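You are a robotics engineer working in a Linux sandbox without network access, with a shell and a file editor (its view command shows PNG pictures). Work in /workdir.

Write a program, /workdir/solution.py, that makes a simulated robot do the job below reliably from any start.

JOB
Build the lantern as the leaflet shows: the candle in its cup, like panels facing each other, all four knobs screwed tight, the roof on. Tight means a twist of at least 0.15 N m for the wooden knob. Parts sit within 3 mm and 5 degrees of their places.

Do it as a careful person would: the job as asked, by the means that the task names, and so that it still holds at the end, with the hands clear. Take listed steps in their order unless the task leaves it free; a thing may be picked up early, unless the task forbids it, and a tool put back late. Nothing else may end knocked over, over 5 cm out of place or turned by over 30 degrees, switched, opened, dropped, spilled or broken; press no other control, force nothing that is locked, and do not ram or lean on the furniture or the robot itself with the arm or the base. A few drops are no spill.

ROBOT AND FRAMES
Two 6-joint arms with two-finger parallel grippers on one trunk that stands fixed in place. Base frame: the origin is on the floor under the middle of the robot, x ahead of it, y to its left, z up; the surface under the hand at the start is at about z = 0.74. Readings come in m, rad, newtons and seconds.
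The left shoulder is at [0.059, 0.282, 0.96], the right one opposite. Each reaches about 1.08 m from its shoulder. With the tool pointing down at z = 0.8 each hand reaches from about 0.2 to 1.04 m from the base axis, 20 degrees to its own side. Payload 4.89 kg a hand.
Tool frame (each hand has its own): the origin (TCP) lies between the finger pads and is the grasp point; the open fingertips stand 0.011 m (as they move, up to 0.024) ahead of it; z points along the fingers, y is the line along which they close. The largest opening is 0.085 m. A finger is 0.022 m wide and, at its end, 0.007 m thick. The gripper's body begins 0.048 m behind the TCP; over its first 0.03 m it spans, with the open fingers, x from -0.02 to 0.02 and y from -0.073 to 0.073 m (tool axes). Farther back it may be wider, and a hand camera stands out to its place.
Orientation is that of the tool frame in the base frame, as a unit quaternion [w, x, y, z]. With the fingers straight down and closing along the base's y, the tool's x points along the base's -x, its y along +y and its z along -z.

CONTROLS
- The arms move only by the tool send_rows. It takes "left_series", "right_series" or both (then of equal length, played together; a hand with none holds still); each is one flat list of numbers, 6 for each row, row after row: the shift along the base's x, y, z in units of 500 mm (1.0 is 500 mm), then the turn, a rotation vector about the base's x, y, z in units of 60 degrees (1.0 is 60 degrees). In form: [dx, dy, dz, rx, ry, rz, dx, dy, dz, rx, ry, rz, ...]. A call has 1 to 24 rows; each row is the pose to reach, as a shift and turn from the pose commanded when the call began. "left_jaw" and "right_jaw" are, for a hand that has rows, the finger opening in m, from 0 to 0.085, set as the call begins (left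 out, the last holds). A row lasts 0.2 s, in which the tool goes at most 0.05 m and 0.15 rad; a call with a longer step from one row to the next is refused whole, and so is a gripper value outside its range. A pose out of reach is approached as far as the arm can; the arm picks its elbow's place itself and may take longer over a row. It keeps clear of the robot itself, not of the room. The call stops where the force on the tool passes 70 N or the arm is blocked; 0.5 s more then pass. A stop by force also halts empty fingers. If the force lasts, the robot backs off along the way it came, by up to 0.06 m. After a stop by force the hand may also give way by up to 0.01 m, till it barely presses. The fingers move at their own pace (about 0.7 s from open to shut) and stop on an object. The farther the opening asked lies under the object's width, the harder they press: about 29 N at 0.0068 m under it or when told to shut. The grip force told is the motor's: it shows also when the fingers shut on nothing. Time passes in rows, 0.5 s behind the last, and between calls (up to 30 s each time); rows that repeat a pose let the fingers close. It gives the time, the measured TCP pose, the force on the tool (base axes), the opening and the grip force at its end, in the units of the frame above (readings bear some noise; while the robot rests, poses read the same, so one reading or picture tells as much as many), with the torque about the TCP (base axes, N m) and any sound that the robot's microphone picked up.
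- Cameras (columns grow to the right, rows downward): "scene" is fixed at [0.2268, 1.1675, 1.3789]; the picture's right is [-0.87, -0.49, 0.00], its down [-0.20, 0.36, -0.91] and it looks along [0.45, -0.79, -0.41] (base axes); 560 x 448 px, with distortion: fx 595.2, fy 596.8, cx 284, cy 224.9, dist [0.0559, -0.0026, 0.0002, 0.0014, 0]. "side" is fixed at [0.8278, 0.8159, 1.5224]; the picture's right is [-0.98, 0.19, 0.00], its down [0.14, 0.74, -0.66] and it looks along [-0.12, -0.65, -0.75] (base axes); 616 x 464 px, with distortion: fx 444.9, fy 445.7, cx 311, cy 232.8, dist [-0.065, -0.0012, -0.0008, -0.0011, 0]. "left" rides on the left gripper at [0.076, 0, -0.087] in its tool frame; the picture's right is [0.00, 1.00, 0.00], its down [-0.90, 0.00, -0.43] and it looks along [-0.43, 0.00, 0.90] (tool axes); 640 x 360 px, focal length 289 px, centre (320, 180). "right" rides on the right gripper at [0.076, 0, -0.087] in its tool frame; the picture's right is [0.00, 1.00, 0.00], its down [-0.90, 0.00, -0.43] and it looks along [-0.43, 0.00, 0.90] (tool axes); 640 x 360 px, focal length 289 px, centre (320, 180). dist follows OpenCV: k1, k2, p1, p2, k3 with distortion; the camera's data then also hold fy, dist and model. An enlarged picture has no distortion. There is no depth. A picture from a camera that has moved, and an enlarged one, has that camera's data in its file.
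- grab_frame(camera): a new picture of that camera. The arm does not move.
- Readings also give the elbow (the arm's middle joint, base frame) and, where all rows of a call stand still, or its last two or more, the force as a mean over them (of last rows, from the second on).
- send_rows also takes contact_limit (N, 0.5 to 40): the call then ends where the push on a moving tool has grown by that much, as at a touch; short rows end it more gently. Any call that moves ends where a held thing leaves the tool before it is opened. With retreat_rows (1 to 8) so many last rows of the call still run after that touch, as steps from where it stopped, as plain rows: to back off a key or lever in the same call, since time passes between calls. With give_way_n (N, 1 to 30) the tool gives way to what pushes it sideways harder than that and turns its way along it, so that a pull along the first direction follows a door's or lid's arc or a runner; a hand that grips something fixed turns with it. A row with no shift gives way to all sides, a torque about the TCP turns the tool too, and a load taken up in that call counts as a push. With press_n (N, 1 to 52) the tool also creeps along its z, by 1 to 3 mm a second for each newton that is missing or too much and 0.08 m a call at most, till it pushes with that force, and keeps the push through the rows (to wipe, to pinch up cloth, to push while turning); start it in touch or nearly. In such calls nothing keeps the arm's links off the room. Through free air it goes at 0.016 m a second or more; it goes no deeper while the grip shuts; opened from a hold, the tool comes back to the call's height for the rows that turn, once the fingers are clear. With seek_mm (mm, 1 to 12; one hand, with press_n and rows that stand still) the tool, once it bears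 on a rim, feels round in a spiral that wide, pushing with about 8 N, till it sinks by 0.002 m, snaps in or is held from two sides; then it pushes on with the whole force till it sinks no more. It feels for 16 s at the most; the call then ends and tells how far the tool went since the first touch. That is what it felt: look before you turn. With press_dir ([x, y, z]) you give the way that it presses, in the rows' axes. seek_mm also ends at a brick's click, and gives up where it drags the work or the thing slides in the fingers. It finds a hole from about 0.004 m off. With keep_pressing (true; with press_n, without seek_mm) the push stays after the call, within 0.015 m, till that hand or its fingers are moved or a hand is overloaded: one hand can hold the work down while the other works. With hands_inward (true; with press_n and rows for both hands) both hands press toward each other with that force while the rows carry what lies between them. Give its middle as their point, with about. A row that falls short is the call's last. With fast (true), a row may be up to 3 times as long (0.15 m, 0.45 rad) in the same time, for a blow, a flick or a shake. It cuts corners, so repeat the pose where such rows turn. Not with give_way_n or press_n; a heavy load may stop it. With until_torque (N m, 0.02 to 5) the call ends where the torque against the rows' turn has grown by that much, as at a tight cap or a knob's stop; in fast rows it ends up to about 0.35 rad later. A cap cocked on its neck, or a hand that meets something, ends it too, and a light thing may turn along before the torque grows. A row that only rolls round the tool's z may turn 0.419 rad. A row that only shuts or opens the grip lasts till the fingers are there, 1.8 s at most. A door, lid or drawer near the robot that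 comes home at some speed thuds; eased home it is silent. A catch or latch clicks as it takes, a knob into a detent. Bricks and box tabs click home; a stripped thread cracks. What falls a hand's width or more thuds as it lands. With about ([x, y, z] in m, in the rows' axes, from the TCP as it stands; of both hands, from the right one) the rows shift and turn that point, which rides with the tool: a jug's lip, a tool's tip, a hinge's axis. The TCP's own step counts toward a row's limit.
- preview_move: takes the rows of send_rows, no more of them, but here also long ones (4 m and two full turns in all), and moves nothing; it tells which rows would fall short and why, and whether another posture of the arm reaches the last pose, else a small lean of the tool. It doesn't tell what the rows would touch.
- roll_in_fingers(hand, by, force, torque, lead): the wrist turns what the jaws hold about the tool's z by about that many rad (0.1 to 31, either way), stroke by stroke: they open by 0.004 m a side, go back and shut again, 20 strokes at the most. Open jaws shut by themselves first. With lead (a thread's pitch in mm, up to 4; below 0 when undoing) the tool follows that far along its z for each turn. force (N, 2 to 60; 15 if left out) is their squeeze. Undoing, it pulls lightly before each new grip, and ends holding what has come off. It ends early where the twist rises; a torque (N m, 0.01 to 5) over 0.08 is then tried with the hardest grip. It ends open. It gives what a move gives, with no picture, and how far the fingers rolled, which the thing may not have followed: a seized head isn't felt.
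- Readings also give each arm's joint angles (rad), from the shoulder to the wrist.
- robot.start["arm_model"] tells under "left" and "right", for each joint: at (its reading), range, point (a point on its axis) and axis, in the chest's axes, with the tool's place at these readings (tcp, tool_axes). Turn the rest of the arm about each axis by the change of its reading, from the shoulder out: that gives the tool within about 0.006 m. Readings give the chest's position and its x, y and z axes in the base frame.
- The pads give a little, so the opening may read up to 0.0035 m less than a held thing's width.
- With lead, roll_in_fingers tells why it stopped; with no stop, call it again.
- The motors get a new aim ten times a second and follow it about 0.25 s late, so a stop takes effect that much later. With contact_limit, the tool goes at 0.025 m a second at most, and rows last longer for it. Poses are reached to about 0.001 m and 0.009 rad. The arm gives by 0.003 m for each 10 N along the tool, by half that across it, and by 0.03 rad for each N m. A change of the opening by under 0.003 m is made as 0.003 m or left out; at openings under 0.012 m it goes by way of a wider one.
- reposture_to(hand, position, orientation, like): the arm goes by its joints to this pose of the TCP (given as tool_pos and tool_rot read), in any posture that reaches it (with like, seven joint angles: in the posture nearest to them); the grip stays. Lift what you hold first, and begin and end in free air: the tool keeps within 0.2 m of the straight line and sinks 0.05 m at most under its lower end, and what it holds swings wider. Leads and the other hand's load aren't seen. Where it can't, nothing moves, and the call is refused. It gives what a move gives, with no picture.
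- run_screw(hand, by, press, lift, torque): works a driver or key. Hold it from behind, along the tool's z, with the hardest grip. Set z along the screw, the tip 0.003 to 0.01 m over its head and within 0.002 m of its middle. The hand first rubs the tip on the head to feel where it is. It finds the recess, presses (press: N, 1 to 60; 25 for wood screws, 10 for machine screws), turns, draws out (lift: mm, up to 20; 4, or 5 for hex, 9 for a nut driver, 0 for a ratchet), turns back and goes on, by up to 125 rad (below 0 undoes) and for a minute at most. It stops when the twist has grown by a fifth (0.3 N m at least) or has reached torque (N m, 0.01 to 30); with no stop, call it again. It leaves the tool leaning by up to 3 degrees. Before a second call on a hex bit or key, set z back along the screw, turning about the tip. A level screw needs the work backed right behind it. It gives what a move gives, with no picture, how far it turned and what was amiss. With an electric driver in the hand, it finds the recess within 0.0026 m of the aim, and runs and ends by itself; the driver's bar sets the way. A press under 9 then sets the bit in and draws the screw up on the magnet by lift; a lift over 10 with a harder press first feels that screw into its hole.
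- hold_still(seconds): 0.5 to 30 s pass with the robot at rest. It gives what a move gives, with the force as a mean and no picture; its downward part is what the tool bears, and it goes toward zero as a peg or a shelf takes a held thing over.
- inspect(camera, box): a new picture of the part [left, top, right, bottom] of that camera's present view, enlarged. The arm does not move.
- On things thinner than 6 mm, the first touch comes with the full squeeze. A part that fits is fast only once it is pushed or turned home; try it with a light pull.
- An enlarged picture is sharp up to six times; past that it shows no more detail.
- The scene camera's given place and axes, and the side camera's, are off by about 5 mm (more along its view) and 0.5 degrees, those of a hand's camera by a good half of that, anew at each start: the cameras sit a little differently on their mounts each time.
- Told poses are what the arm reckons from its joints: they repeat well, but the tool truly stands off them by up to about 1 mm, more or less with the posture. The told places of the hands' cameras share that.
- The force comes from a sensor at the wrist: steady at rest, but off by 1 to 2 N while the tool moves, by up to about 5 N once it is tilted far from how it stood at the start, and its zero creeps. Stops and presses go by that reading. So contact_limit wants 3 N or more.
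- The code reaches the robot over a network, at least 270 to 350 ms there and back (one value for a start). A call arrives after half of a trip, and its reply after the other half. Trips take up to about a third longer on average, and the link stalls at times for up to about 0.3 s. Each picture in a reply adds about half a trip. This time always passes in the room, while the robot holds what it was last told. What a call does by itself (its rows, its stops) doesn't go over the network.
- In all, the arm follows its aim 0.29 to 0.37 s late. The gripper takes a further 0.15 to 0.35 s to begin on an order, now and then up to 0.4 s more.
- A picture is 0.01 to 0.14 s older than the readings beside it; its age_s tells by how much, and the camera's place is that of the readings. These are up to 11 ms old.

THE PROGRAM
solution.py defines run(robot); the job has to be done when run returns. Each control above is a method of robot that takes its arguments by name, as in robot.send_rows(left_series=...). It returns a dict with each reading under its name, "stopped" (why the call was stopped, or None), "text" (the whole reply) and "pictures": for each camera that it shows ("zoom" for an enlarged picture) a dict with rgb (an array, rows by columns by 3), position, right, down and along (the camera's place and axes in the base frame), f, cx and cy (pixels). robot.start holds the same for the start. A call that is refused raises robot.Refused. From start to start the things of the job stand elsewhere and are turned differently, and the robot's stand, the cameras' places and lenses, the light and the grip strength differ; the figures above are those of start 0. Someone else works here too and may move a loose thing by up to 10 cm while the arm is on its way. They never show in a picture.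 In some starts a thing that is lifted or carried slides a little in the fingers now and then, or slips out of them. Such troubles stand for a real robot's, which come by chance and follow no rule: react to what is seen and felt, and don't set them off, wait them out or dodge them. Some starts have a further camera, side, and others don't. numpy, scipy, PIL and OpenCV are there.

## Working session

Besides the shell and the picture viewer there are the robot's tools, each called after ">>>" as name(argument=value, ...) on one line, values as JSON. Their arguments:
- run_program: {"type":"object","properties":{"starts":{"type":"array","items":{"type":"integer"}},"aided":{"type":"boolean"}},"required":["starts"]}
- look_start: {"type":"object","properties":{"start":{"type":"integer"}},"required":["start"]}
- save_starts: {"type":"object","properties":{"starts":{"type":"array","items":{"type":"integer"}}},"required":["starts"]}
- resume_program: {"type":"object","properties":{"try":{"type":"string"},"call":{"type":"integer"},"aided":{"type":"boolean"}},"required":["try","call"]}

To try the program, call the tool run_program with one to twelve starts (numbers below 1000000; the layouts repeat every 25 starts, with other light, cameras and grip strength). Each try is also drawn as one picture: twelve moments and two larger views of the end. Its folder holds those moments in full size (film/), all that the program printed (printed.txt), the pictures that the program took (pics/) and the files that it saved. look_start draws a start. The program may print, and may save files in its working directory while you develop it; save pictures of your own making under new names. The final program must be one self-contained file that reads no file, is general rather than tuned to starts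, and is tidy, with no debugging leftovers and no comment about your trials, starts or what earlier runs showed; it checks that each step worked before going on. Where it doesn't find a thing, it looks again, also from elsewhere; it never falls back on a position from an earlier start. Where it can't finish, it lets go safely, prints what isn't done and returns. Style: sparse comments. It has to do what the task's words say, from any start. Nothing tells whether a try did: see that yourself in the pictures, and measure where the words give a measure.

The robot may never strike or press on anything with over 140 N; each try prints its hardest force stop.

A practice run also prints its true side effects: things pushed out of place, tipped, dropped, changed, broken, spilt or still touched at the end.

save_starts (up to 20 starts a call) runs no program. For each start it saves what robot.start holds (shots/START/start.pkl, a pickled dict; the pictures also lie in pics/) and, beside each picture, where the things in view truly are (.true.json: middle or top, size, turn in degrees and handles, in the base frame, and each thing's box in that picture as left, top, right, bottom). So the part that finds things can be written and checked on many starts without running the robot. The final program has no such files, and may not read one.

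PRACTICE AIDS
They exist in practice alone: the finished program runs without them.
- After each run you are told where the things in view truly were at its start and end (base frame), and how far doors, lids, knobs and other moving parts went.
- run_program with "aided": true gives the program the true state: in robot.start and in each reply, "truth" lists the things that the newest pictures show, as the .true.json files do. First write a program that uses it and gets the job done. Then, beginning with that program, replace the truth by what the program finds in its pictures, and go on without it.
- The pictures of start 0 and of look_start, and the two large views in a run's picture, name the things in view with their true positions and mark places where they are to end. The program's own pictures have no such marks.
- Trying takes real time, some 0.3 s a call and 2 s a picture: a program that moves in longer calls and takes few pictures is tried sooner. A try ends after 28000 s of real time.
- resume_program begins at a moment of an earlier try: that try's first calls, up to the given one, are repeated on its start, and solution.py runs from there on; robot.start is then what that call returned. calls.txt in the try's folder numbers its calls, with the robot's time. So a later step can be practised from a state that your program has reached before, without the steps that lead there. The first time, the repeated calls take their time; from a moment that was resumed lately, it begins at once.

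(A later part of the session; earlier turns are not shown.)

```bash
cd /workdir && cat src/a_geometry.py src/b_parts.py
```

```text
"""Builds the lantern kit: cup, candle, posts, panels, top frame, knobs and roof."""
import collections
import contextlib
import copy
import functools
import itertools
import re

import cv2
import numpy as np
from scipy import ndimage
from scipy.spatial import ConvexHull
from scipy.spatial.transform import Rotation

MM = 0.001
DEG = np.pi / 180
TABLE = 0.74
HANDS = ("left", "right")
UP = np.array([0.0, 0.0, 1.0])


# ---------------------------------------------------------------- poses

def pose(position=(0, 0, 0), turn=(0, 0, 0)):
    T = np.eye(4)
    T[:3, :3] = Rotation.from_rotvec(turn).as_matrix()
    T[:3, 3] = position
    return T


def shift(x=0.0, y=0.0, z=0.0):
    T = np.eye(4)
    T[:3, 3] = x, y, z
    return T


def turn_about(axis, angle):
    i, j = (axis + 1) % 3, (axis + 2) % 3
    T = np.eye(4)
    T[i, i] = T[j, j] = np.cos(angle)
    T[j, i] = np.sin(angle)
    T[i, j] = -T[j, i]
    return T


def rot_x(angle):
    return turn_about(0, angle)


def rot_y(angle):
    return turn_about(1, angle)


def rot_z(angle):
    return turn_about(2, angle)


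def inv(T):
    out = np.eye(4)
    out[:3, :3] = T[:3, :3].T
    out[:3, 3] = -T[:3, :3].T @ T[:3, 3]
    return out


def apply(T, points):
    return np.asarray(points) @ T[:3, :3].T + T[:3, 3]


def offset(A, B):
    """Shift and turn that take A to B, in the axes both are given in."""
    return np.r_[B[:3, 3] - A[:3, 3], Rotation.from_matrix(B[:3, :3] @ A[:3, :3].T).as_rotvec()]


def moved(T, twist):
    out = pose(turn=twist[3:]) @ T
    out[:3, 3] = T[:3, 3] + twist[:3]
    return out


def raised(T, height):
    return shift(z=height) @ T


def heading(T):
    return np.arctan2(T[1, 0], T[0, 0])


def lean(T):
    return np.arccos(np.clip(T[2, 2], -1, 1))


def wrap(angle, period=2 * np.pi):
    return (angle + period / 2) % period - period / 2


def dot(a, b):
    return np.einsum("...i,...i", a, b)


def norm(v):
    return np.sqrt(dot(v, v))


# ---------------------------------------------------------------- shapes

def ring(radius, z, sides=32, at=(0, 0)):
    a = (np.arange(sides) + 0.5) * 2 * np.pi / sides
    return np.c_[at[0] + radius * np.cos(a), at[1] + radius * np.sin(a), np.full(sides, z)]


def square(side, z, at=(0, 0)):
    return ring(side / np.sqrt(2), z, 4, at)


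def box(xs, ys, zs):
    return np.array(list(itertools.product(xs, ys, zs)), float)


def loop(points):
    return list(zip(points, np.roll(points, -1, axis=0)))


def facets(*rings):
    """The edges of a faceted body through these rings."""
    return sum((loop(r) for r in rings), []) + [e for a, b in zip(rings, rings[1:]) for e in zip(a, b)]


def quarters(points):
    return [apply(rot_z(k * np.pi / 2), points) for k in range(4)]


def bounding_planes(vertices):
    planes = ConvexHull(vertices).equations
    return planes[np.unique(planes.round(6), axis=0, return_index=True)[1]]


class Shape:
    """A rigid part, given in mm: convex solids, crisp edges, and upright cones whose outline shows."""

    def __init__(self, solids, edges=(), cones=(), spacing=3.0, period=90):
        self.solids = [np.asarray(vertices, float) * MM for vertices in solids]
        self.cones = np.array(cones, float).reshape(-1, 6) * MM
        self.spacing = spacing * MM
        self.period = period * DEG
        planes = [bounding_planes(vertices) for vertices in self.solids]
        self.vertices, self.planes = np.vstack(self.solids), np.vstack(planes)
        self.first_vertices, self.first_planes = (np.cumsum([0] + [len(p) for p in parts[:-1]])
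                                                  for parts in (self.solids, planes))
        self.middle = (self.vertices.min(0) + self.vertices.max(0)) / 2
        self.radius = norm(self.vertices - self.middle).max()
        self.height = self.vertices[:, 2].max()
        self.points, self.tangents = self.sample(np.reshape(edges, (-1, 2, 3)) * MM)

    def sample(self, edges):
        """Evenly spaced points on these edges, and their tangents."""
        spans = edges[:, 1] - edges[:, 0]
        counts = (norm(spans) / self.spacing + 0.37).astype(int).clip(1)
        edge = np.repeat(np.arange(len(edges)), counts)
        shares = (np.arange(len(edge)) - (np.cumsum(counts) - counts)[edge] + 0.5) / counts[edge]
        return edges[edge, 0] + shares[:, None] * spans[edge], (spans / norm(spans)[:, None])[edge]

    def hides(self, eye, points, margin):
        """Which points the shape, grown by the margin, hides from the eye."""
        normals = self.planes[:, :3]
        rates = (normals @ (points - eye).T).astype(np.float32) + np.float32(1e-12)
        crossings = (margin - normals @ eye - self.planes[:, 3]).astype(np.float32)[:, None] / rates
        entries, exits = crossings * (rates < 0), np.where(rates > 0, crossings, 1)
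        hidden = np.zeros(len(points), bool)
        for a, b in itertools.pairwise([*self.first_planes, None]):
            hidden |= entries[a:b].max(0, initial=0) < exits[a:b].min(0, initial=1)
        return hidden

    def distance(self, points):
        return np.maximum.reduceat(points @ self.planes[:, :3].T + self.planes[:, 3], self.first_planes, -1).min(-1)

    def separations(self, other, T):
        """How far each solid of the other shape, at pose T, stays beyond a face of each of these."""
        heights = self.planes[:, :3] @ apply(T, other.vertices).T + self.planes[:, 3:]
        return np.maximum.reduceat(np.minimum.reduceat(heights, other.first_vertices, 1), self.first_planes, 0)

    def outline(self, eye):
        """Points and tangents of the edges that are seen from eye (in the shape's frame)."""
        points, tangents = self.points, self.tangents
        if len(self.cones):
            x, y, r0, z0, r1, z1 = self.cones.T
            cosines = (r0 + (r1 - r0) * (eye[2] - z0) / (z1 - z0)) / np.hypot(eye[0] - x, eye[1] - y).clip(1e-9)
            a = np.arctan2(eye[1] - y, eye[0] - x) + np.outer([-1, 1], np.arccos(cosines.clip(-1, 1)))
            ends = np.array([[x + r * np.cos(a), y + r * np.sin(a), z + 0 * a] for r, z in ((r0, z0), (r1, z1))])
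            flanks = self.sample(ends.transpose(2, 3, 0, 1)[:, np.abs(cosines) < 1].reshape(-1, 2, 3))
            points, tangents = np.vstack([points, flanks[0]]), np.vstack([tangents, flanks[1]])
        rays = points - eye
        seen = ~self.hides(eye, points, -0.1 * MM) & (dot(rays, tangents) ** 2 < 0.9775 * dot(rays, rays))
        return points[seen], tangents[seen]


def joined(bodies, period=90):
    """One shape of several upright ones, each given with its pose."""
    whole = Shape([apply(T, solid) / MM for shape, T in bodies for solid in shape.solids], period=period)
    whole.points = np.vstack([apply(T, shape.points) for shape, T in bodies])
    whole.tangents = np.vstack([shape.tangents @ T[:3, :3].T for shape, T in bodies])
    whole.cones = np.vstack([shape.cones + [T[0, 3], T[1, 3], 0, T[2, 3], 0, T[2, 3]] for shape, T in bodies])
    return whole


def gap(a, A, b, B):
    """A lower bound on the distance between two shapes."""
    T = inv(A) @ B
    rough = norm(apply(T, b.middle) - a.middle) - a.radius - b.radius
    return rough if rough > 0.03 else np.maximum(a.separations(b, T), b.separations(a, inv(T)).T).min()


def lowest(shape, T):
    return (shape.vertices @ T[2, :3]).min() + T[2, 3]


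def highest(shape, T):
    return (shape.vertices @ T[2, :3]).max() + T[2, 3]


def line(A, B, step=0.035, turn=0.11):
    """Poses on the straight way from A (left out) to B."""
    twist = offset(A, B)
    count = int(max(norm(twist[:3]) / step, norm(twist[3:]) / turn)) + 1
    return [moved(A, twist * (k + 1) / count) for k in range(count)]


def subdivided(poses, step, turn=0.11):
    """The way through these poses (the first left out) in short steps."""
    return [T for A, B in itertools.pairwise(poses) for T in line(A, B, step, turn)]


# ---------------------------------------------------------------- the gripper and the kit

MOUNT = shift(0.0763, 0, -0.0872) @ rot_y(-25.48 * DEG) @ rot_z(np.pi / 2)


def fingertip(opening):
    """How far the fingertips stand ahead of the tool's origin."""
    return np.sqrt(0.0572 ** 2 - (opening / 2 - 0.005) ** 2) - 0.0327


def finger_solids(opening_mm):
    y, tip = opening_mm / 2, fingertip(opening_mm * MM) / MM
    knuckle = 62 + 8 * (opening_mm / 85) ** 0.5
    finger = [box((-11, 11), (y, y + 7), (tip - 37.5, tip)),
              box((-8, 8), (y + 7, y + 13.5), (tip - 40, tip - 6)),
              np.vstack([box((-14, 14), (y + 3, y + 14), (tip - 39,)), box((-18, 18), (y + 2, y + 34), (tip - 48,)),
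                         box((-20, 20), (6, knuckle), (-62 - y / 2, -78 - y / 3))])]
    return finger + [v * [1, -1, 1] for v in finger]


@functools.cache
def fingers(opening_mm):
    return Shape(finger_solids(opening_mm))


@functools.cache
def gripper(opening_mm):
    """Fingers, palm, wrist and camera in the tool frame."""
    palm = np.vstack([box((-20, 20), (-20, 20), (-48,)), box((-20, 20), (-42, 42), (-75, -100))])
    wrist = np.vstack([ring(39, -99, 12), ring(41, -300, 12)])
    camera = np.vstack([box((64, 99), (-13, 13), (-82, -115)), box((36,), (-6, 6), (-115, -128))])
    return Shape(finger_solids(opening_mm) + [palm, wrist, camera, box((-56, -30), (-15, 15), (-82, -121))])


def make_pads():
    """The edges of the wide open finger pads that the hand's own camera sees."""
    a = np.linspace(0, np.pi / 2, 4)
    corner = np.c_[6.4 + 4.55 * np.cos(a), 0 * a, 5.45 + 4.55 * np.sin(a)]
    rim = np.vstack([(10.95, 0, -27.5), corner, corner[::-1] * [-1, 1, 1], (-10.95, 0, -14)])
    edges = []
    for side in (1, -1):
        face, inner, outer = (rim + [0, side * y, 0] for y in (42.92, 44.64, 49.72))
        edges += loop(face)[4:9] + [inner[:2], outer[:2], (inner[0], outer[0]), (inner[2], outer[2])]
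    return Shape([box((-20, 20), (-20, 20), (-200, -160))], edges, spacing=1.2)


PADS = make_pads()

RODS = square(108.2, 0)[:, :2]
BOARD, ROD_TOP, POST_LENGTH, PANEL_HEIGHT, FRAME_HEIGHT, RACK_DEPTH = 26.0, 150.0, 110.0, 105.0, 12.0, 18.0


def make_base():
    solids = [box((-80, 80), (-80, 80), (0, 2)), box((-78.2, 78.2), (-78.2, 78.2), (2, BOARD))]
    edges = facets(square(156.4, 2), square(156.4, BOARD)) + loop(square(159.4, 0)) + loop(ring(26.8, BOARD))
    cones = []
    for at in RODS:
        solids.append(np.vstack([ring(2.6, BOARD, 12, at), ring(2.6, ROD_TOP, 12, at)]))
        edges += loop(square(25.2, BOARD, at)) + loop(ring(2.3, ROD_TOP, 12, at)) + loop(ring(2.95, 143, 12, at))
        cones += [(*at, 2.6, BOARD, 2.6, 143), (*at, 2.95, 143, 2.95, 149)]
    return Shape(solids, edges, cones, spacing=4)


def make_cup():
    edges = loop(ring(26, 0)) + loop(ring(26, 18)) + loop(ring(23.2, 18))
    return Shape([np.vstack([ring(26, 0), ring(26, 18)])], edges, [(0, 0, 26, 0, 26, 18)], period=0)


def make_candle():
    solids = [np.vstack([ring(21, 0), ring(21, 58), ring(20, 59.2)]), np.vstack([ring(3, 59, 8), ring(1, 76, 8)])]
    return Shape(solids, loop(ring(21, 0)) + loop(ring(20, 59.2)), [(0, 0, 21, 0, 21, 58), (0, 0, 3.5, 66, 0.8, 76)],
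                 period=0)


def make_post():
    section = np.vstack(quarters([(12, -3.6, 0), (7, -3.6, 0), (7, 3.6, 0), (12, 3.6, 0), (12, 12, 0)]))
    solids = [box((-7, 7), (-7, 7), (0, POST_LENGTH))] + quarters(box((3.6, 12), (3.6, 12), (0, POST_LENGTH)))
    bores = loop(ring(3.67, 0, 16)) + loop(ring(3.67, POST_LENGTH, 16))
    return Shape(solids, facets(section, section + [0, 0, POST_LENGTH]) + bores, spacing=2.5)


def make_panel():
    half = np.array([(44.2, 0, 0), (46.5, 0, 2.3), (46.5, 0, PANEL_HEIGHT - 2.3), (44.2, 0, PANEL_HEIGHT)])
    layers = [np.vstack([half, half[::-1] * [-1, 1, 1]]) + [0, y, 0] for y in np.linspace(-3, 3, 9)]
    across = [edge for a, b in zip(layers[1:-2], layers[2:-1]) for edge in zip(a, b)]
    return Shape([np.vstack(layers[::8])], loop(layers[0]) + loop(layers[8]) + across, spacing=7, period=180)


def make_flat_panel(windows):
    """A panel as it shows when it lies on its face: its border, and the outlines of its windows."""
    plain = make_panel()
    border = [box(xs, (-3, 3), (0, PANEL_HEIGHT)) for xs in ((-46.5, -30), (30, 46.5))]
    border += [box((-30, 30), (-3, 3), zs) for zs in ((0, 12), (93, PANEL_HEIGHT))]
    shape = Shape(border, [edge for window in windows for side in (1, -1)
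                           for edge in loop(np.array([(side * x, 3, z) for x, z in window]))], spacing=5, period=180)
    outer = np.abs(plain.tangents[:, 1]) < 0.5
    shape.points = np.vstack([shape.points, plain.points[outer]])
    shape.tangents = np.vstack([shape.tangents, plain.tangents[outer]])
    return shape


def make_frame():
    edges = facets(square(150, 0), square(150, FRAME_HEIGHT)) + facets(square(66, 0), square(66, FRAME_HEIGHT))
    edges += sum((loop(ring(3.65, FRAME_HEIGHT, 12, at)) for at in RODS), [])
    return Shape(quarters(box((33, 75), (-75, 75), (0, FRAME_HEIGHT))), edges, spacing=4)


def make_knob():
    rings = [ring(r, z, 8) for r, z in ((9.2, 0), (13.55, 4.4), (13.55, 19), (7, 26))]
    return Shape([np.vstack(rings)], facets(*rings), spacing=2, period=45)


def make_roof():
    rings = [square(76, 7), square(76, 11), square(22, 37)]
    finial = np.vstack([ring(11, 45), ring(11, 59), ring(7, 62)])
    return Shape([np.vstack(rings), finial, box((-32, 32), (-32, 32), (0, 7))], facets(*rings) + loop(ring(11, 45)),
                 [(0, 0, 11, 45, 11, 57), (0, 0, 6, 37, 6, 45)])


def make_rack():
    rings = [box((-84.5,), (-56, 56), (z,)).tolist() + box((84.5,), (56, -56), (z,)).tolist() for z in (0, 24)]
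    rings = np.array(rings)
    return Shape([np.vstack(rings), box((-107, 107), (-12, 12), (0, 6))], facets(*rings), spacing=4, period=180)


def make_leaflet():
    sheet = np.array([(-74, -210, 0), (-74, 210, 0), (74, 210, 257), (74, -210, 257)])
    return Shape([np.vstack([sheet, sheet[2:] * [1, 1, 0]])], loop(sheet), spacing=8, period=360)


class Kind:
    """A sort of thing. Its colour is given against the table's; its sites are poses whose y the jaws close along.

    The hand's camera has to stay sight (mm) away from its axis to tell how it is held. Tipped are the ways in which it
    may lie, the first with its top toward the robot. A kind with a role is another form of that kind."""

    def __init__(self, name, shape, colour, count=1, width=0.0, sites=(), bites=(), sight=0.0, tipped=(), role=None):
        self.name, self.shape, self.colour, self.count, self.width = name, shape, colour, count, width * MM
        self.role = role or self
        self.turns = np.array([rot_z(a) for a in np.arange(0, 6.28, shape.period or 15 * DEG)])
        self.upright = [(np.eye(4), shape.period)] * (role is None)
        self.tipped = [(self.resting(T), shape.period if T[2, 2] < -0.9 else 2 * np.pi) for T in tipped]
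        grasps, costs = [], []
        for turn, (rank, site), flip, tilt, (shallow, bite) in itertools.product(
                self.turns, enumerate(sites), (0, np.pi), np.arange(48) * 7.5 * DEG, enumerate(bites)):
            grasp = turn @ site @ rot_y(tilt) @ rot_z(flip) @ shift(z=bite * MM - fingertip(self.width))
            if norm((grasp @ MOUNT)[:2, 3]) >= sight * MM:
                grasps.append(grasp)
                costs.append(0.1 * rank + 0.3 * shallow)
        single = np.unique(np.round(grasps, 4) + 0.0, axis=0, return_index=True)[1]
        self.grasps, self.costs = np.array(grasps)[single], np.array(costs)[single]

    def resting(self, T):
        x, y, _ = apply(T, self.shape.middle)
        return shift(-x, -y, -lowest(self.shape, T)) @ T


def site(x=0.0, y=0.0, z=0.0):
    return shift(x * MM, y * MM, z * MM)


ON_SIDE = rot_y(-np.pi / 2)
LEAFLET = Kind("leaflet", make_leaflet(), (0.0, -0.13, -0.02))
RACK = Kind("rack", make_rack(), None)
BASE = Kind("base", make_base(), (-0.79, 0.17, -0.04), 1, 5.3,
            [site(*RODS[0], 128) @ rot_z(turn * DEG) for turn in (45, 75, 15, 135, 105, -15)], [18])
CUP = Kind("cup", make_cup(), (-0.35, -0.2, -0.03), 1, 52, [site(z=10)], [4.5, 2, -0.5])
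CANDLE = Kind("candle", make_candle(), (0.04, 0.03, 0.01), 1, 42, [site(z=42)], [13, 6], tipped=[ON_SIDE])
POST = Kind("post", make_post(), (-0.19, -0.07, -0.02), 4, 24, [site(z=94)], [14, 7, 3], tipped=[ON_SIDE])
PANELS = [Kind(name, make_panel(), colour, 2, 6, [site(x, 0, 96) for x in (0, 18, -18)], [12, 6], 70)
          for name, colour in (("arched panel", (-1.1, -0.1, -0.03)), ("crossed panel", (-0.68, -0.03, 0.12)))]
ARCHED, CROSSED = PANELS
ARCHES = [[(3, 12), (30, 12), (30, 45), (3, 45)], [(3, 51), (30, 51), (25, 67.5), (15, 82), (3, 91)]]
CROSS = [[(30, 19), (30, 86), (5.3, 52.5)], [(24.7, 93), (0, 59.5), (0, 93)], [(24.7, 12), (0, 45.5), (0, 12)]]
FLAT = {kind: Kind(kind.name, make_flat_panel(windows), kind.colour, 2, 16.5, [site(38.25, 0, z) @ rot_z(np.pi / 2)],
                   [1.5, -2, -5.5, -8.5], tipped=[ON_SIDE @ rot_z(-np.pi / 2)], role=kind)
        for kind, windows, z in ((ARCHED, ARCHES, 29), (CROSSED, CROSS, 52.5))}
FRAME = Kind("top frame", make_frame(), (-0.65, 0.2, -0.04), 1, 42, [site(x, 54, 6) for x in (0, 10, -10)],
             [4.4, 3, 1.5, 0, -1.5])
KNOB = Kind("knob", make_knob(), (-0.06, 0.2, 0.03), 4, 25, [site(z=12)], [8.5, 5, 2],
            tipped=[ON_SIDE, rot_y(np.pi)])
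ROOF = Kind("roof", make_roof(), (-0.2, -0.17, -0.03), 1, 22,
            [site(z=54) @ rot_z(turn * DEG) for turn in (0, 15, -15, 30, -30, 45)], [11, 7, 4])
SLOTS = [site(x, 0, 6) @ rot_z(np.pi / 2) for x in (-63, -21, 21, 63)]
FULL_RACK = Kind("rack", joined([(RACK.shape, np.eye(4))] + [(ARCHED.shape, slot) for slot in SLOTS], 180), None)
```

```bash
cd /workdir && cat src/c_vision.py src/d_search.py
```

```text
# ---------------------------------------------------------------- pictures and model fitting

MOUNT_SPREAD = np.array([3 * MM] * 3 + [0.3 * DEG] * 3)
RESTING = np.array([0.02, 0.02, 0.001, 0.002, 0.002, 0.3])
PERCHED = np.array([0.02, 0.02, 0.004, 0.06, 0.06, 0.3])


def tint(rgb):
    return np.log(rgb + 12)


class View:
    """A hand camera's picture, with the tool's pose and the camera's true place on the tool."""

    def __init__(self, picture, mount, opening):
        told = np.eye(4)
        told[:3, :3] = Rotation.from_matrix(np.c_[picture["right"], picture["down"], picture["along"]]).as_matrix()
        told[:3, 3] = picture["position"]
        self.tool = told @ inv(MOUNT)
        self.mount = mount
        self.fingers = fingers(round(max(opening, 0) / MM))
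        self.f = picture["f"]
        self.centre = np.array([picture["cx"], picture["cy"]]) - 0.5
        self.size = np.array(picture["rgb"].shape[1::-1])
        image = cv2.GaussianBlur(picture["rgb"].astype(np.float32), (0, 0), 0.8)
        self.image = (256 * image).astype(np.uint16)
        self.edges, self.noise = self.find_edges(image)

    @property
    def camera(self):
        return self.tool @ self.mount

    def in_tool(self):
        """The same picture, with the tool's frame for the world."""
        view = copy.copy(self)
        view.tool = np.eye(4)
        return view

    def project(self, points):
        q = apply(inv(self.camera), points)
        return q[..., :2] / np.maximum(q[..., 2:], 1e-4) * self.f + self.centre

    def scale(self, point):
        """Pixels to the metre at this point."""
        return self.f / max(apply(inv(self.camera), point)[2], 0.02)

    def shows(self, pixels, border=3):
        return (pixels > border).all(-1) & (pixels < self.size - 1 - border).all(-1)

    def read(self, pixels):
        grid = pixels.reshape(len(pixels), -1, 2).astype(np.float32)
        out = np.vstack([cv2.remap(self.image, grid[k:k + 30000], None, cv2.INTER_LINEAR, borderMode=cv2.BORDER_REPLICATE)
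                         for k in range(0, len(grid), 30000)])
        return out.reshape(*pixels.shape[:-1], 3) / np.float32(256)

    def find_edges(self, image):
        """Thin edges as unit vectors of twice their normal's angle, and the noise in the gradient."""
        gx, gy = (cv2.Sobel(image, cv2.CV_32F, *d, scale=1 / 8) for d in ((1, 0), (0, 1)))
        double = np.dstack([dot(gx, gx) - dot(gy, gy), 2 * dot(gx, gy)])
        power = norm(double) + 1e-6
        noise = max(1.0, 3 * float(np.sqrt(np.quantile(power[::4, ::4], 0.3))))
        angle = np.arctan2(double[..., 1], double[..., 0]) / 2
        x, y = np.meshgrid(*(np.arange(n, dtype=np.float32) for n in self.size))
        ridge = np.ones(power.shape, bool)
        for s in (-1, 1):
            ridge &= power >= cv2.remap(power, x + s * np.cos(angle), y + s * np.sin(angle), cv2.INTER_LINEAR)
        return (double * (127 * ridge / (power + 4 * noise ** 2))[..., None]).round().astype(np.int8), noise

    def free_of_gripper(self):
        free = np.ones(self.image.shape[:2], np.uint8)
        for solid in self.fingers.solids:
            corners = self.project(apply(self.tool, solid)).clip(-2e4, 2e4)
            cv2.fillConvexPoly(free, cv2.convexHull(corners.astype(np.int32)), 0)
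        return cv2.erode(free, np.ones((2 * int(self.f / 100) + 1,) * 2, np.uint8))

    def bare(self):
        """The pixels that show empty table top, and the table's colour."""
        colours = tint(cv2.GaussianBlur(self.image / np.float32(256), (0, 0), 0.8))
        slope = np.sqrt(sum(cv2.Sobel(colours, cv2.CV_32F, *d, scale=1 / 8) ** 2 for d in ((1, 0), (0, 1))).mean(2))
        smooth = (slope < max(0.012, 4 * np.quantile(slope[::4, ::4], 0.1))) * self.free_of_gripper
        count, labels, stats, _ = cv2.connectedComponentsWithStats(cv2.erode(smooth, np.ones((3, 3))), connectivity=4)
        pixels = self.project(grid(0.5, 0.01) * [0.4, 1, 1] + [0.85, 0, TABLE])
        x, y = pixels[self.shows(pixels)].astype(int).T
        votes = np.bincount(labels[y, x], minlength=count) * (np.arange(count) > 0)
        table = np.median(colours[labels == votes.argmax()][::7], axis=0)
        bare = np.zeros(count, np.uint8)
        for label in np.flatnonzero((stats[:, 4] > 1500) & (votes > 0)):
            bare[label] = np.std(np.median(colours[labels == label][::7], axis=0) - table) < 0.02
        return bare[labels], table

    def lookup(self, mask, points):
        pixels = self.project(points)
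        x, y = np.moveaxis(np.round(pixels).clip(0, self.size - 1).astype(int), -1, 0)
        return self.shows(pixels) & (mask[y, x] > 0)

    def normals(self, points, tangents):
        along = self.project(points + 1e-4 * tangents) - self.project(points)
        return along[:, ::-1] * [1, -1] / np.maximum(norm(along), 1e-9)[:, None]

    def nearest_edges(self, pixels, normals, reach):
        """Distance along each normal to the best edge, and how clear that edge is (0 to 1)."""
        steps = np.arange(-2 * np.ceil(reach) - 3, 2 * np.ceil(reach) + 4) / 2
        tangents = normals[:, ::-1] * [1, -1]
        grid = (pixels[:, None, None] + steps[:, None, None] * normals[:, None, None]
                + np.arange(-2, 3)[:, None] * tangents[:, None, None])
        profile = self.read(grid).mean(2)
        slope = norm(profile[:, 2:] - profile[:, :-2])
        before, here, after = slope[:, :-2], slope[:, 1:-1], slope[:, 2:]
        steps = steps[2:-2]
        merit = (here >= after) * (here > before) * here / (here + 6 * self.noise) * np.exp(-(steps / reach) ** 2)
        best = np.arange(len(pixels)), merit.argmax(1)
        before, here, after = before[best], here[best], after[best]
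        distance = steps[best[1]] + 0.25 * ((before - after) / np.minimum(before - 2 * here + after, -1e-6)).clip(-1, 1)
        return distance, (merit[best] > 0) * here ** 2 / (here ** 2 + (1.5 * self.noise) ** 2)


@functools.lru_cache(20)
def edge_field(view, blur, masked):
    """A view's edges spread over some pixels, in bytes about 128; the third channel tells where the picture counts."""
    free = view.free_of_gripper.copy() if masked else np.ones_like(view.free_of_gripper)
    free[[0, -1]] = free[:, [0, -1]] = 0
    spread = cv2.GaussianBlur((view.edges * free[..., None]).astype(np.float32), (0, 0), blur) * float(2.5 * blur / 127)
    return (np.dstack([spread * (free / np.maximum(norm(spread), 1))[..., None], free]) * 127 + 128.5).astype(np.uint8)


def in_line(eye, middle, radius, others):
    """Those of the others that may come between the eye and a ball."""
    if not others:
        return []
    sight, toward = middle - eye, np.array([apply(T, shape.middle) for shape, T in others]) - eye
    shares = (toward @ sight / (sight @ sight)).clip(0, 1)
    misses = 0.8 * norm(toward - np.outer(shares, sight)) - radius * shares
    return [body for body, miss in zip(others, misses) if miss < body[0].radius]


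def visible_outline(view, shape, T, others):
    eye = view.camera[:3, 3]
    points, tangents = shape.outline(apply(inv(T), eye))
    world = apply(T, points)
    seen = view.shows(view.project(world))
    for other, P in in_line(eye, apply(T, shape.middle), shape.radius, others + [(view.fingers, view.tool)] * (shape is not PADS)):
        back = inv(P)
        seen[seen] = ~other.hides(apply(back, eye), apply(back, world[seen]), 0.7 * MM)
    return points[seen], tangents[seen]


def edge_support(view, points, tangents, shifts, blur, masked):
    """Summed edge response, and the number of points that count, for each shift of an outline."""
    field = edge_field(view, 2 ** (round(2 * np.log2(max(blur, 0.8))) / 2), masked)
    nx, ny = view.normals(points + shifts.mean(0), tangents).T.astype(np.float32)
    back = inv(view.camera)
    a, b = apply(back, points).astype(np.float32), (shifts @ back[:3, :3].T).astype(np.float32)
    zoom = np.float32(view.f) / np.maximum(a[:, 2] + b[:, 2:], np.float32(0.01))
    u, v = ((a[:, k] + b[:, k:k + 1]) * zoom + np.float32(view.centre[k]) for k in (0, 1))
    found = cv2.remap(field, u, v, cv2.INTER_LINEAR, borderValue=(128, 128, 128)) - np.float32(128)
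    return (found[..., 0] @ (nx * nx - ny * ny) + found[..., 1] @ (2 * nx * ny)) / 127, found[..., 2].sum(1) / 127


def best_guess(views, shape, guesses, shifts, step, others, masked=True):
    """Of all the guessed poses, each under all the shifts, the one that most edges agree with, and its merit."""
    best, most = guesses[0], -np.inf
    for T in guesses:
        support, count = np.zeros(len(shifts)), np.zeros(len(shifts))
        for view in views:
            points, tangents = visible_outline(view, shape, T, others)
            if len(points) > 4:
                thin = slice(None, None, 1 + len(points) // 300)
                s, n = edge_support(view, apply(T, points[thin]), tangents[thin] @ T[:3, :3].T, shifts,
                                    0.6 * step * view.scale(apply(T, shape.middle)), masked)
                support += s
                count += n
        merit = support / np.maximum(count, max(0.7 * count.max(), 0.2 * min(len(shape.points), 300) * len(views)))
        if merit.max() > most:
            best, most = shift(*shifts[merit.argmax()]) @ T, merit.max()
    return best, most


def grid(reach, step, a=(1, 0, 0), b=(0, 1, 0)):
    ticks = np.arange(-round(reach / step), round(reach / step) + 1) * step
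    return (ticks[:, None, None] * np.asarray(a) + ticks[:, None] * np.asarray(b)).reshape(-1, 3)


class Matches:
    """Edge points of a shape, each with the line in the picture that it was found on."""

    def __init__(self, view, shape, T, others, reach):
        self.view = view
        self.points, tangents = visible_outline(view, shape, T, others)
        if not len(self.points):
            return
        world = apply(T, self.points)
        pixels = view.project(world)
        self.normals = view.normals(world, tangents @ T[:3, :3].T)
        reach = max(2.0, reach * view.scale(world.mean(0)))
        distance, self.clear = view.nearest_edges(pixels, self.normals, reach)
        self.lines = (pixels * self.normals).sum(1) + distance
        self.width = reach / 2

    def equations(self, T):
        """Residuals (pixels), their weights, and their change with the point's place."""
        camera = self.view.camera
        world = apply(T, self.points)
        q = apply(inv(camera), world)
        residual = self.lines - (self.view.project(world) * self.normals).sum(1)
        slope = np.c_[self.normals, -(self.normals * q[:, :2]).sum(1) / q[:, 2]] * self.view.f / q[:, 2:]
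        return residual, self.clear / (1 + (residual / self.width) ** 2) ** 2, slope @ camera[:3, :3].T, world


class Fit:
    """A shape's pose, fitted to the edges in some views; quality is the share of its edges found."""

    def __init__(self, views, shape, T, spread=RESTING, others=(), reach=1.5 * MM, prior=None):
        prior = T if prior is None else prior
        stiffness = np.diag(spread ** -2.0)
        stiffness[3:, 3:] += (not shape.period) * 1e6 * np.outer(T[:3, 2], T[:3, 2])
        self.pose, self.quality, self.count = T, 0.0, 0
        for share in (1, 0.7, 0.45, 0.3, 0.2):
            self.matches = [m for m in (Matches(v, shape, self.pose, list(others), share * reach) for v in views)
                            if len(m.points)]
            if not self.matches:
                return
            for _ in range(3):
                A, b = stiffness.copy(), stiffness @ offset(self.pose, prior)
                for match in self.matches:
                    residual, weight, slope, world = match.equations(self.pose)
                    J = np.c_[slope, np.cross(world - self.pose[:3, 3], slope)]
                    A += J.T @ (J * weight[:, None]) / 2
                    b += J.T @ (weight * residual) / 2
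                self.pose = moved(self.pose, np.linalg.solve(A, b))
        for match in self.matches:
            match.trust = match.equations(self.pose)[1]
        weights = np.concatenate([m.trust for m in self.matches])
        self.quality, self.count = weights.mean(), len(weights)


def locate(views, shape, T, reach, swing, others=(), spread=RESTING):
    """Fits a shape that lies within reach (m) and swing (rad) of pose T, at that height."""
    others = list(others)
    step = max(reach / 14, 0.6 * MM, 0.8 / max(v.scale(T[:3, 3]) for v in views))
    while True:
        width = max(norm(shape.vertices[:, :2]).max(), shape.radius * np.sin(lean(T)))
        turns = round(swing * width / step / 1.5)
        guesses = [moved(T, [0, 0, 0, 0, 0, a]) for a in np.arange(-turns, turns + 1) * swing / max(turns, 1)]
        T = best_guess(views, shape, guesses, grid(reach, step), step, others)[0]
        if step <= 1.5 * MM:
            return Fit(views, shape, T, spread, others, 1.5 * step + 0.5 * MM)
        reach, swing, step = 2 * step, min(swing, 3 * step / width), max(step / 3, 1.2 * MM)


def calibrate(mount, groups):
    """Corrects a camera's mount (in place) from groups of fits; each group saw one thing at rest."""
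    poses = [fits[0].pose for fits, _, _ in groups]
    size = 6 + 6 * len(groups)
    for width in (30, 10, 4, 2, 1.5, 1.5):
        A, b = np.zeros((size, size)), np.zeros(size)
        A[:6, :6] = np.diag(MOUNT_SPREAD ** -2.0)
        b[:6] = A[:6, :6] @ offset(mount, MOUNT)
        for k, (fits, prior, spread) in enumerate(groups):
            own = np.arange(6 + 6 * k, 12 + 6 * k)
            A[own, own] = spread ** -2.0
            b[own] = spread ** -2.0 * offset(poses[k], prior)
            both = np.r_[0:6, own]
            for fit in fits:
                for match in fit.matches:
                    residual, _, slope, world = match.equations(poses[k])
                    weight = match.trust / (1 + (residual / width) ** 2) * 30 / max(match.trust.sum(), 30)
                    tool, eye = match.view.tool[:3, :3], match.view.camera[:3, 3]
                    J = np.c_[-slope @ tool, -np.cross(world - eye, slope) @ tool,
                              slope, np.cross(world - poses[k][:3, 3], slope)]
                    A[np.ix_(both, both)] += J.T @ (J * weight[:, None])
                    b[both] += J.T @ (weight * residual)
        change = np.linalg.solve(A, b)
        mount[:] = moved(mount, change[:6])
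        poses = [moved(T, change[6 + 6 * k:12 + 6 * k]) for k, T in enumerate(poses)]
    return poses


def fit_pads(views):
    """Finds the open pads in the hand's own pictures, as a group for calibrate."""
    views = [v.in_tool() for v in views]
    spread = np.array([3 * MM] * 3 + [0.3 * DEG] * 3)
    guesses = [best_guess(views, PADS, [shift(z=z)], grid(13 * MM, 0.6 * MM), 0.6 * MM, [], masked=False)[0]
               for z in np.arange(-12, 13, 1.5) * MM]
    best = max((Fit(views, PADS, T, spread, reach=0.8 * MM) for T in guesses), key=lambda fit: fit.quality)
    return [Fit(views, PADS, best.pose, spread, reach=0.6 * MM)], np.eye(4), np.array([0.1 * MM] * 3 + [0.002] * 3)


# ---------------------------------------------------------------- finding things

CELL = 3 * MM
CELLS = np.dstack(np.meshgrid(np.arange(0.45, 1.35, CELL), np.arange(-0.9, 0.9, CELL), [TABLE], indexing="ij"))
TINT_AXES = np.array([[1, 1, 1], [3, 0, -3], [-1.5, 3, -1.5]]) / 3
TINT_SPREAD = np.array([0.35, 0.07, 0.04])
TILTS = [pose(turn=turn) for turn in np.vstack([np.zeros(3), ring(9 * DEG, 0, 6), ring(18 * DEG, 0, 12)])]
CUBE = box(*[(0, -1, 1)] * 3)


def likeness(view, kind, rgb):
    if kind.colour is None:
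        return 1.0
    return np.exp(-0.5 * norm(((tint(rgb) - view.bare[1]) @ TINT_AXES.T - kind.colour) / TINT_SPREAD) ** 2)


def colour_match(views, kind, T, others):
    """How well the colour inside a shape's outline suits its kind (0 to 1)."""
    shape, shares = kind.role.shape, []
    for view in views:
        points = visible_outline(view, shape, T, others)[0]
        if len(points) > 10:
            pixels = view.project(apply(T, shape.middle + 0.8 * (points - shape.middle)))
            shares.append(likeness(view, kind, np.median(view.read(pixels), axis=0)))
    return np.median(shares) if shares else 0.0


def score(views, kind, fit, others):
    """How surely a fit shows a thing of this kind, from its edges and its colour."""
    shown = min(1, fit.count / (0.6 * len(kind.shape.points)))
    return fit.quality * shown * np.sqrt(colour_match(views, kind, fit.pose, others))


def footprint(shape, T):
    """The bounding lines of a shape's shadow on the table."""
    return ConvexHull(apply(T, shape.vertices)[:, :2]).equations


def outside(lines, points):
    return (points[..., :2] @ lines[:, :2].T + lines[:, 2]).max(-1)


def clear_views(views, point, others, most=5):
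    """The nearest views in which nothing hides this point."""
    def clear(view):
        eye = view.camera[:3, 3]
        return view.lookup(view.free_of_gripper, point) and not any(
            shape.hides(apply(inv(T), eye), apply(inv(T), [point]), 0)[0] for shape, T in in_line(eye, point, 0, others))

    return list(itertools.islice(filter(clear, sorted(views, key=lambda view: -view.scale(point))), most))


class Survey:
    """Views of the whole table, and where in them it is bare."""

    def __init__(self, views):
        self.views = views
        bare = sum(v.lookup(v.bare[0], CELLS).astype(int) for v in views)
        rows, columns = (np.flatnonzero((bare >= 2).sum(axis) > 0.15 / CELL) for axis in (1, 0))
        self.corners = CELLS[rows[0], columns[0], :2] - 4 * MM, CELLS[rows[-1], columns[-1], :2] + 4 * MM
        self.room = ndimage.distance_transform_edt(bare == 0) * CELL
        self.room[((CELLS[..., :2] < self.corners[0]) | (CELLS[..., :2] > self.corners[1])).any(-1)] = 0

    def spots(self, kind, rest, stride, others):
        """The cells where a thing may lie: not bare, not taken by another, and of its colour."""
        inner = -footprint(kind.shape, rest)[:, 2].max()
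        spots = CELLS[::stride, ::stride][self.room[::stride, ::stride] > 0.8 * inner]
        for other in others:
            spots = spots[outside(footprint(*other), spots) > 0.5 * inner]
        if len(spots) and stride == 1:
            middles = spots + apply(rest, kind.shape.middle)
            suits = [likeness(v, kind, v.read(v.project(middles))) * v.lookup(v.free_of_gripper, middles)
                     for v in self.views]
            spots = spots[np.sort(suits, axis=0)[-2] > 0.3]
        return spots

    def search(self, kind, rests, others, tries):
        """The best fits of a kind in any of these resting poses; each has a score from edges and colour."""
        shape, guesses = kind.shape, []
        for rest, period in rests:
            width = norm(apply(rest, shape.vertices)[:, :2]).max()
            stride = 1 + (width > 0.08) + (width > 0.2)
            spots = self.spots(kind, rest, stride, others)
            tiles = np.floor(spots[:, :2] / (0.04 * stride)) @ [1000, 1]
            turns = np.linspace(0, period, 1 + int(period * width / (1.6 * stride * CELL)), endpoint=False)
            for tile in np.unique(tiles):
                middle = spots[tiles == tile].mean(0)
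                near = clear_views(self.views, middle + apply(rest, shape.middle), others)
                if len(near) > 1:
                    poses = [shift(*middle) @ rot_z(turn) @ rest for turn in turns]
                    T, merit = best_guess(near, shape, poses, spots[tiles == tile] - middle, stride * CELL, others)
                    guesses.append((merit * np.sqrt(colour_match(near, kind, T, others)), T, near,
                                    1.5 * stride * CELL / width * (period > 0)))
        fits = []
        for _, T, near, swing in sorted(guesses, key=lambda guess: -guess[0]):
            if len(fits) < tries and not any(fit.score > 0.4 and gap(shape, T, shape, fit.pose) < -3 * MM for fit in fits):
                if kind is LEAFLET:
                    near, along = self.views, np.outer(np.arange(-0.2, 0.2, 0.004), T[:3, 1])
                    T = best_guess(near, shape, [locate(near, shape, T, 6 * MM, swing).pose], along, 0.006, [])[0]
                fits.append(locate(near, shape, T, 4 * MM, swing, others))
                fits[-1].score = score(near, kind, fits[-1], others)
        return fits

    def search_near(self, kind, place, others, tries=12):
        """The best fits of a kind round a place, where it may lean on other things or lie on top of them."""
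        shape, guesses, fits = kind.shape, [], []
        tops = {round(apply(T, solid)[:, 2].max(), 2) for body, T in others for solid in body.solids
                if outside(footprint(body, T), place) < 0.09 and body is not LEAFLET.shape}
        step = np.clip(shape.radius / 12, 3 * MM, 6 * MM)
        for level in tops | {TABLE}:
            middle = np.r_[place[:2], level]
            views = clear_views(self.views, middle + 0.02 * UP, others, 4) or clear_views(self.views, middle, [], 4)
            for (rest, period), tilt in itertools.product(kind.upright + kind.tipped, TILTS[:1 + 18 * (step > 3 * MM)]):
                width = norm(apply(rest, shape.vertices)[:, :2]).max()
                turns = np.linspace(0, period, 1 + int(period * width / (2.2 * step)), endpoint=False)
                poses = [shift(*middle) @ kind.resting(tilt @ rot_z(turn) @ rest) for turn in turns]
                T, merit = best_guess(views, shape, poses, grid(0.06, step), step, [])
                if all(gap(shape, T, *body) > -8 * MM for body in others):
                    guesses.append((merit * np.sqrt(colour_match(views, kind, T, others)), T))
        for _, T in sorted(guesses, key=lambda guess: -guess[0])[:tries]:
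            views = clear_views(self.views, apply(T, shape.middle), others) or clear_views(self.views, T[:3, 3], [])
            for share in (0.7, 0.4, 0.25):
                about = shift(*apply(T, shape.middle))
                poses = [about @ pose(turn=share * 1.5 * step / shape.radius * turn) @ inv(about) @ T for turn in CUBE]
                T = best_guess(views, shape, poses, share * step * box(*[range(-2, 3)] * 3), share * step, others)[0]
            fits.append(Fit(views, shape, T, PERCHED, others, 2.5 * MM))
            fits[-1].score = score(views, kind, fits[-1], others)
        return fits
```

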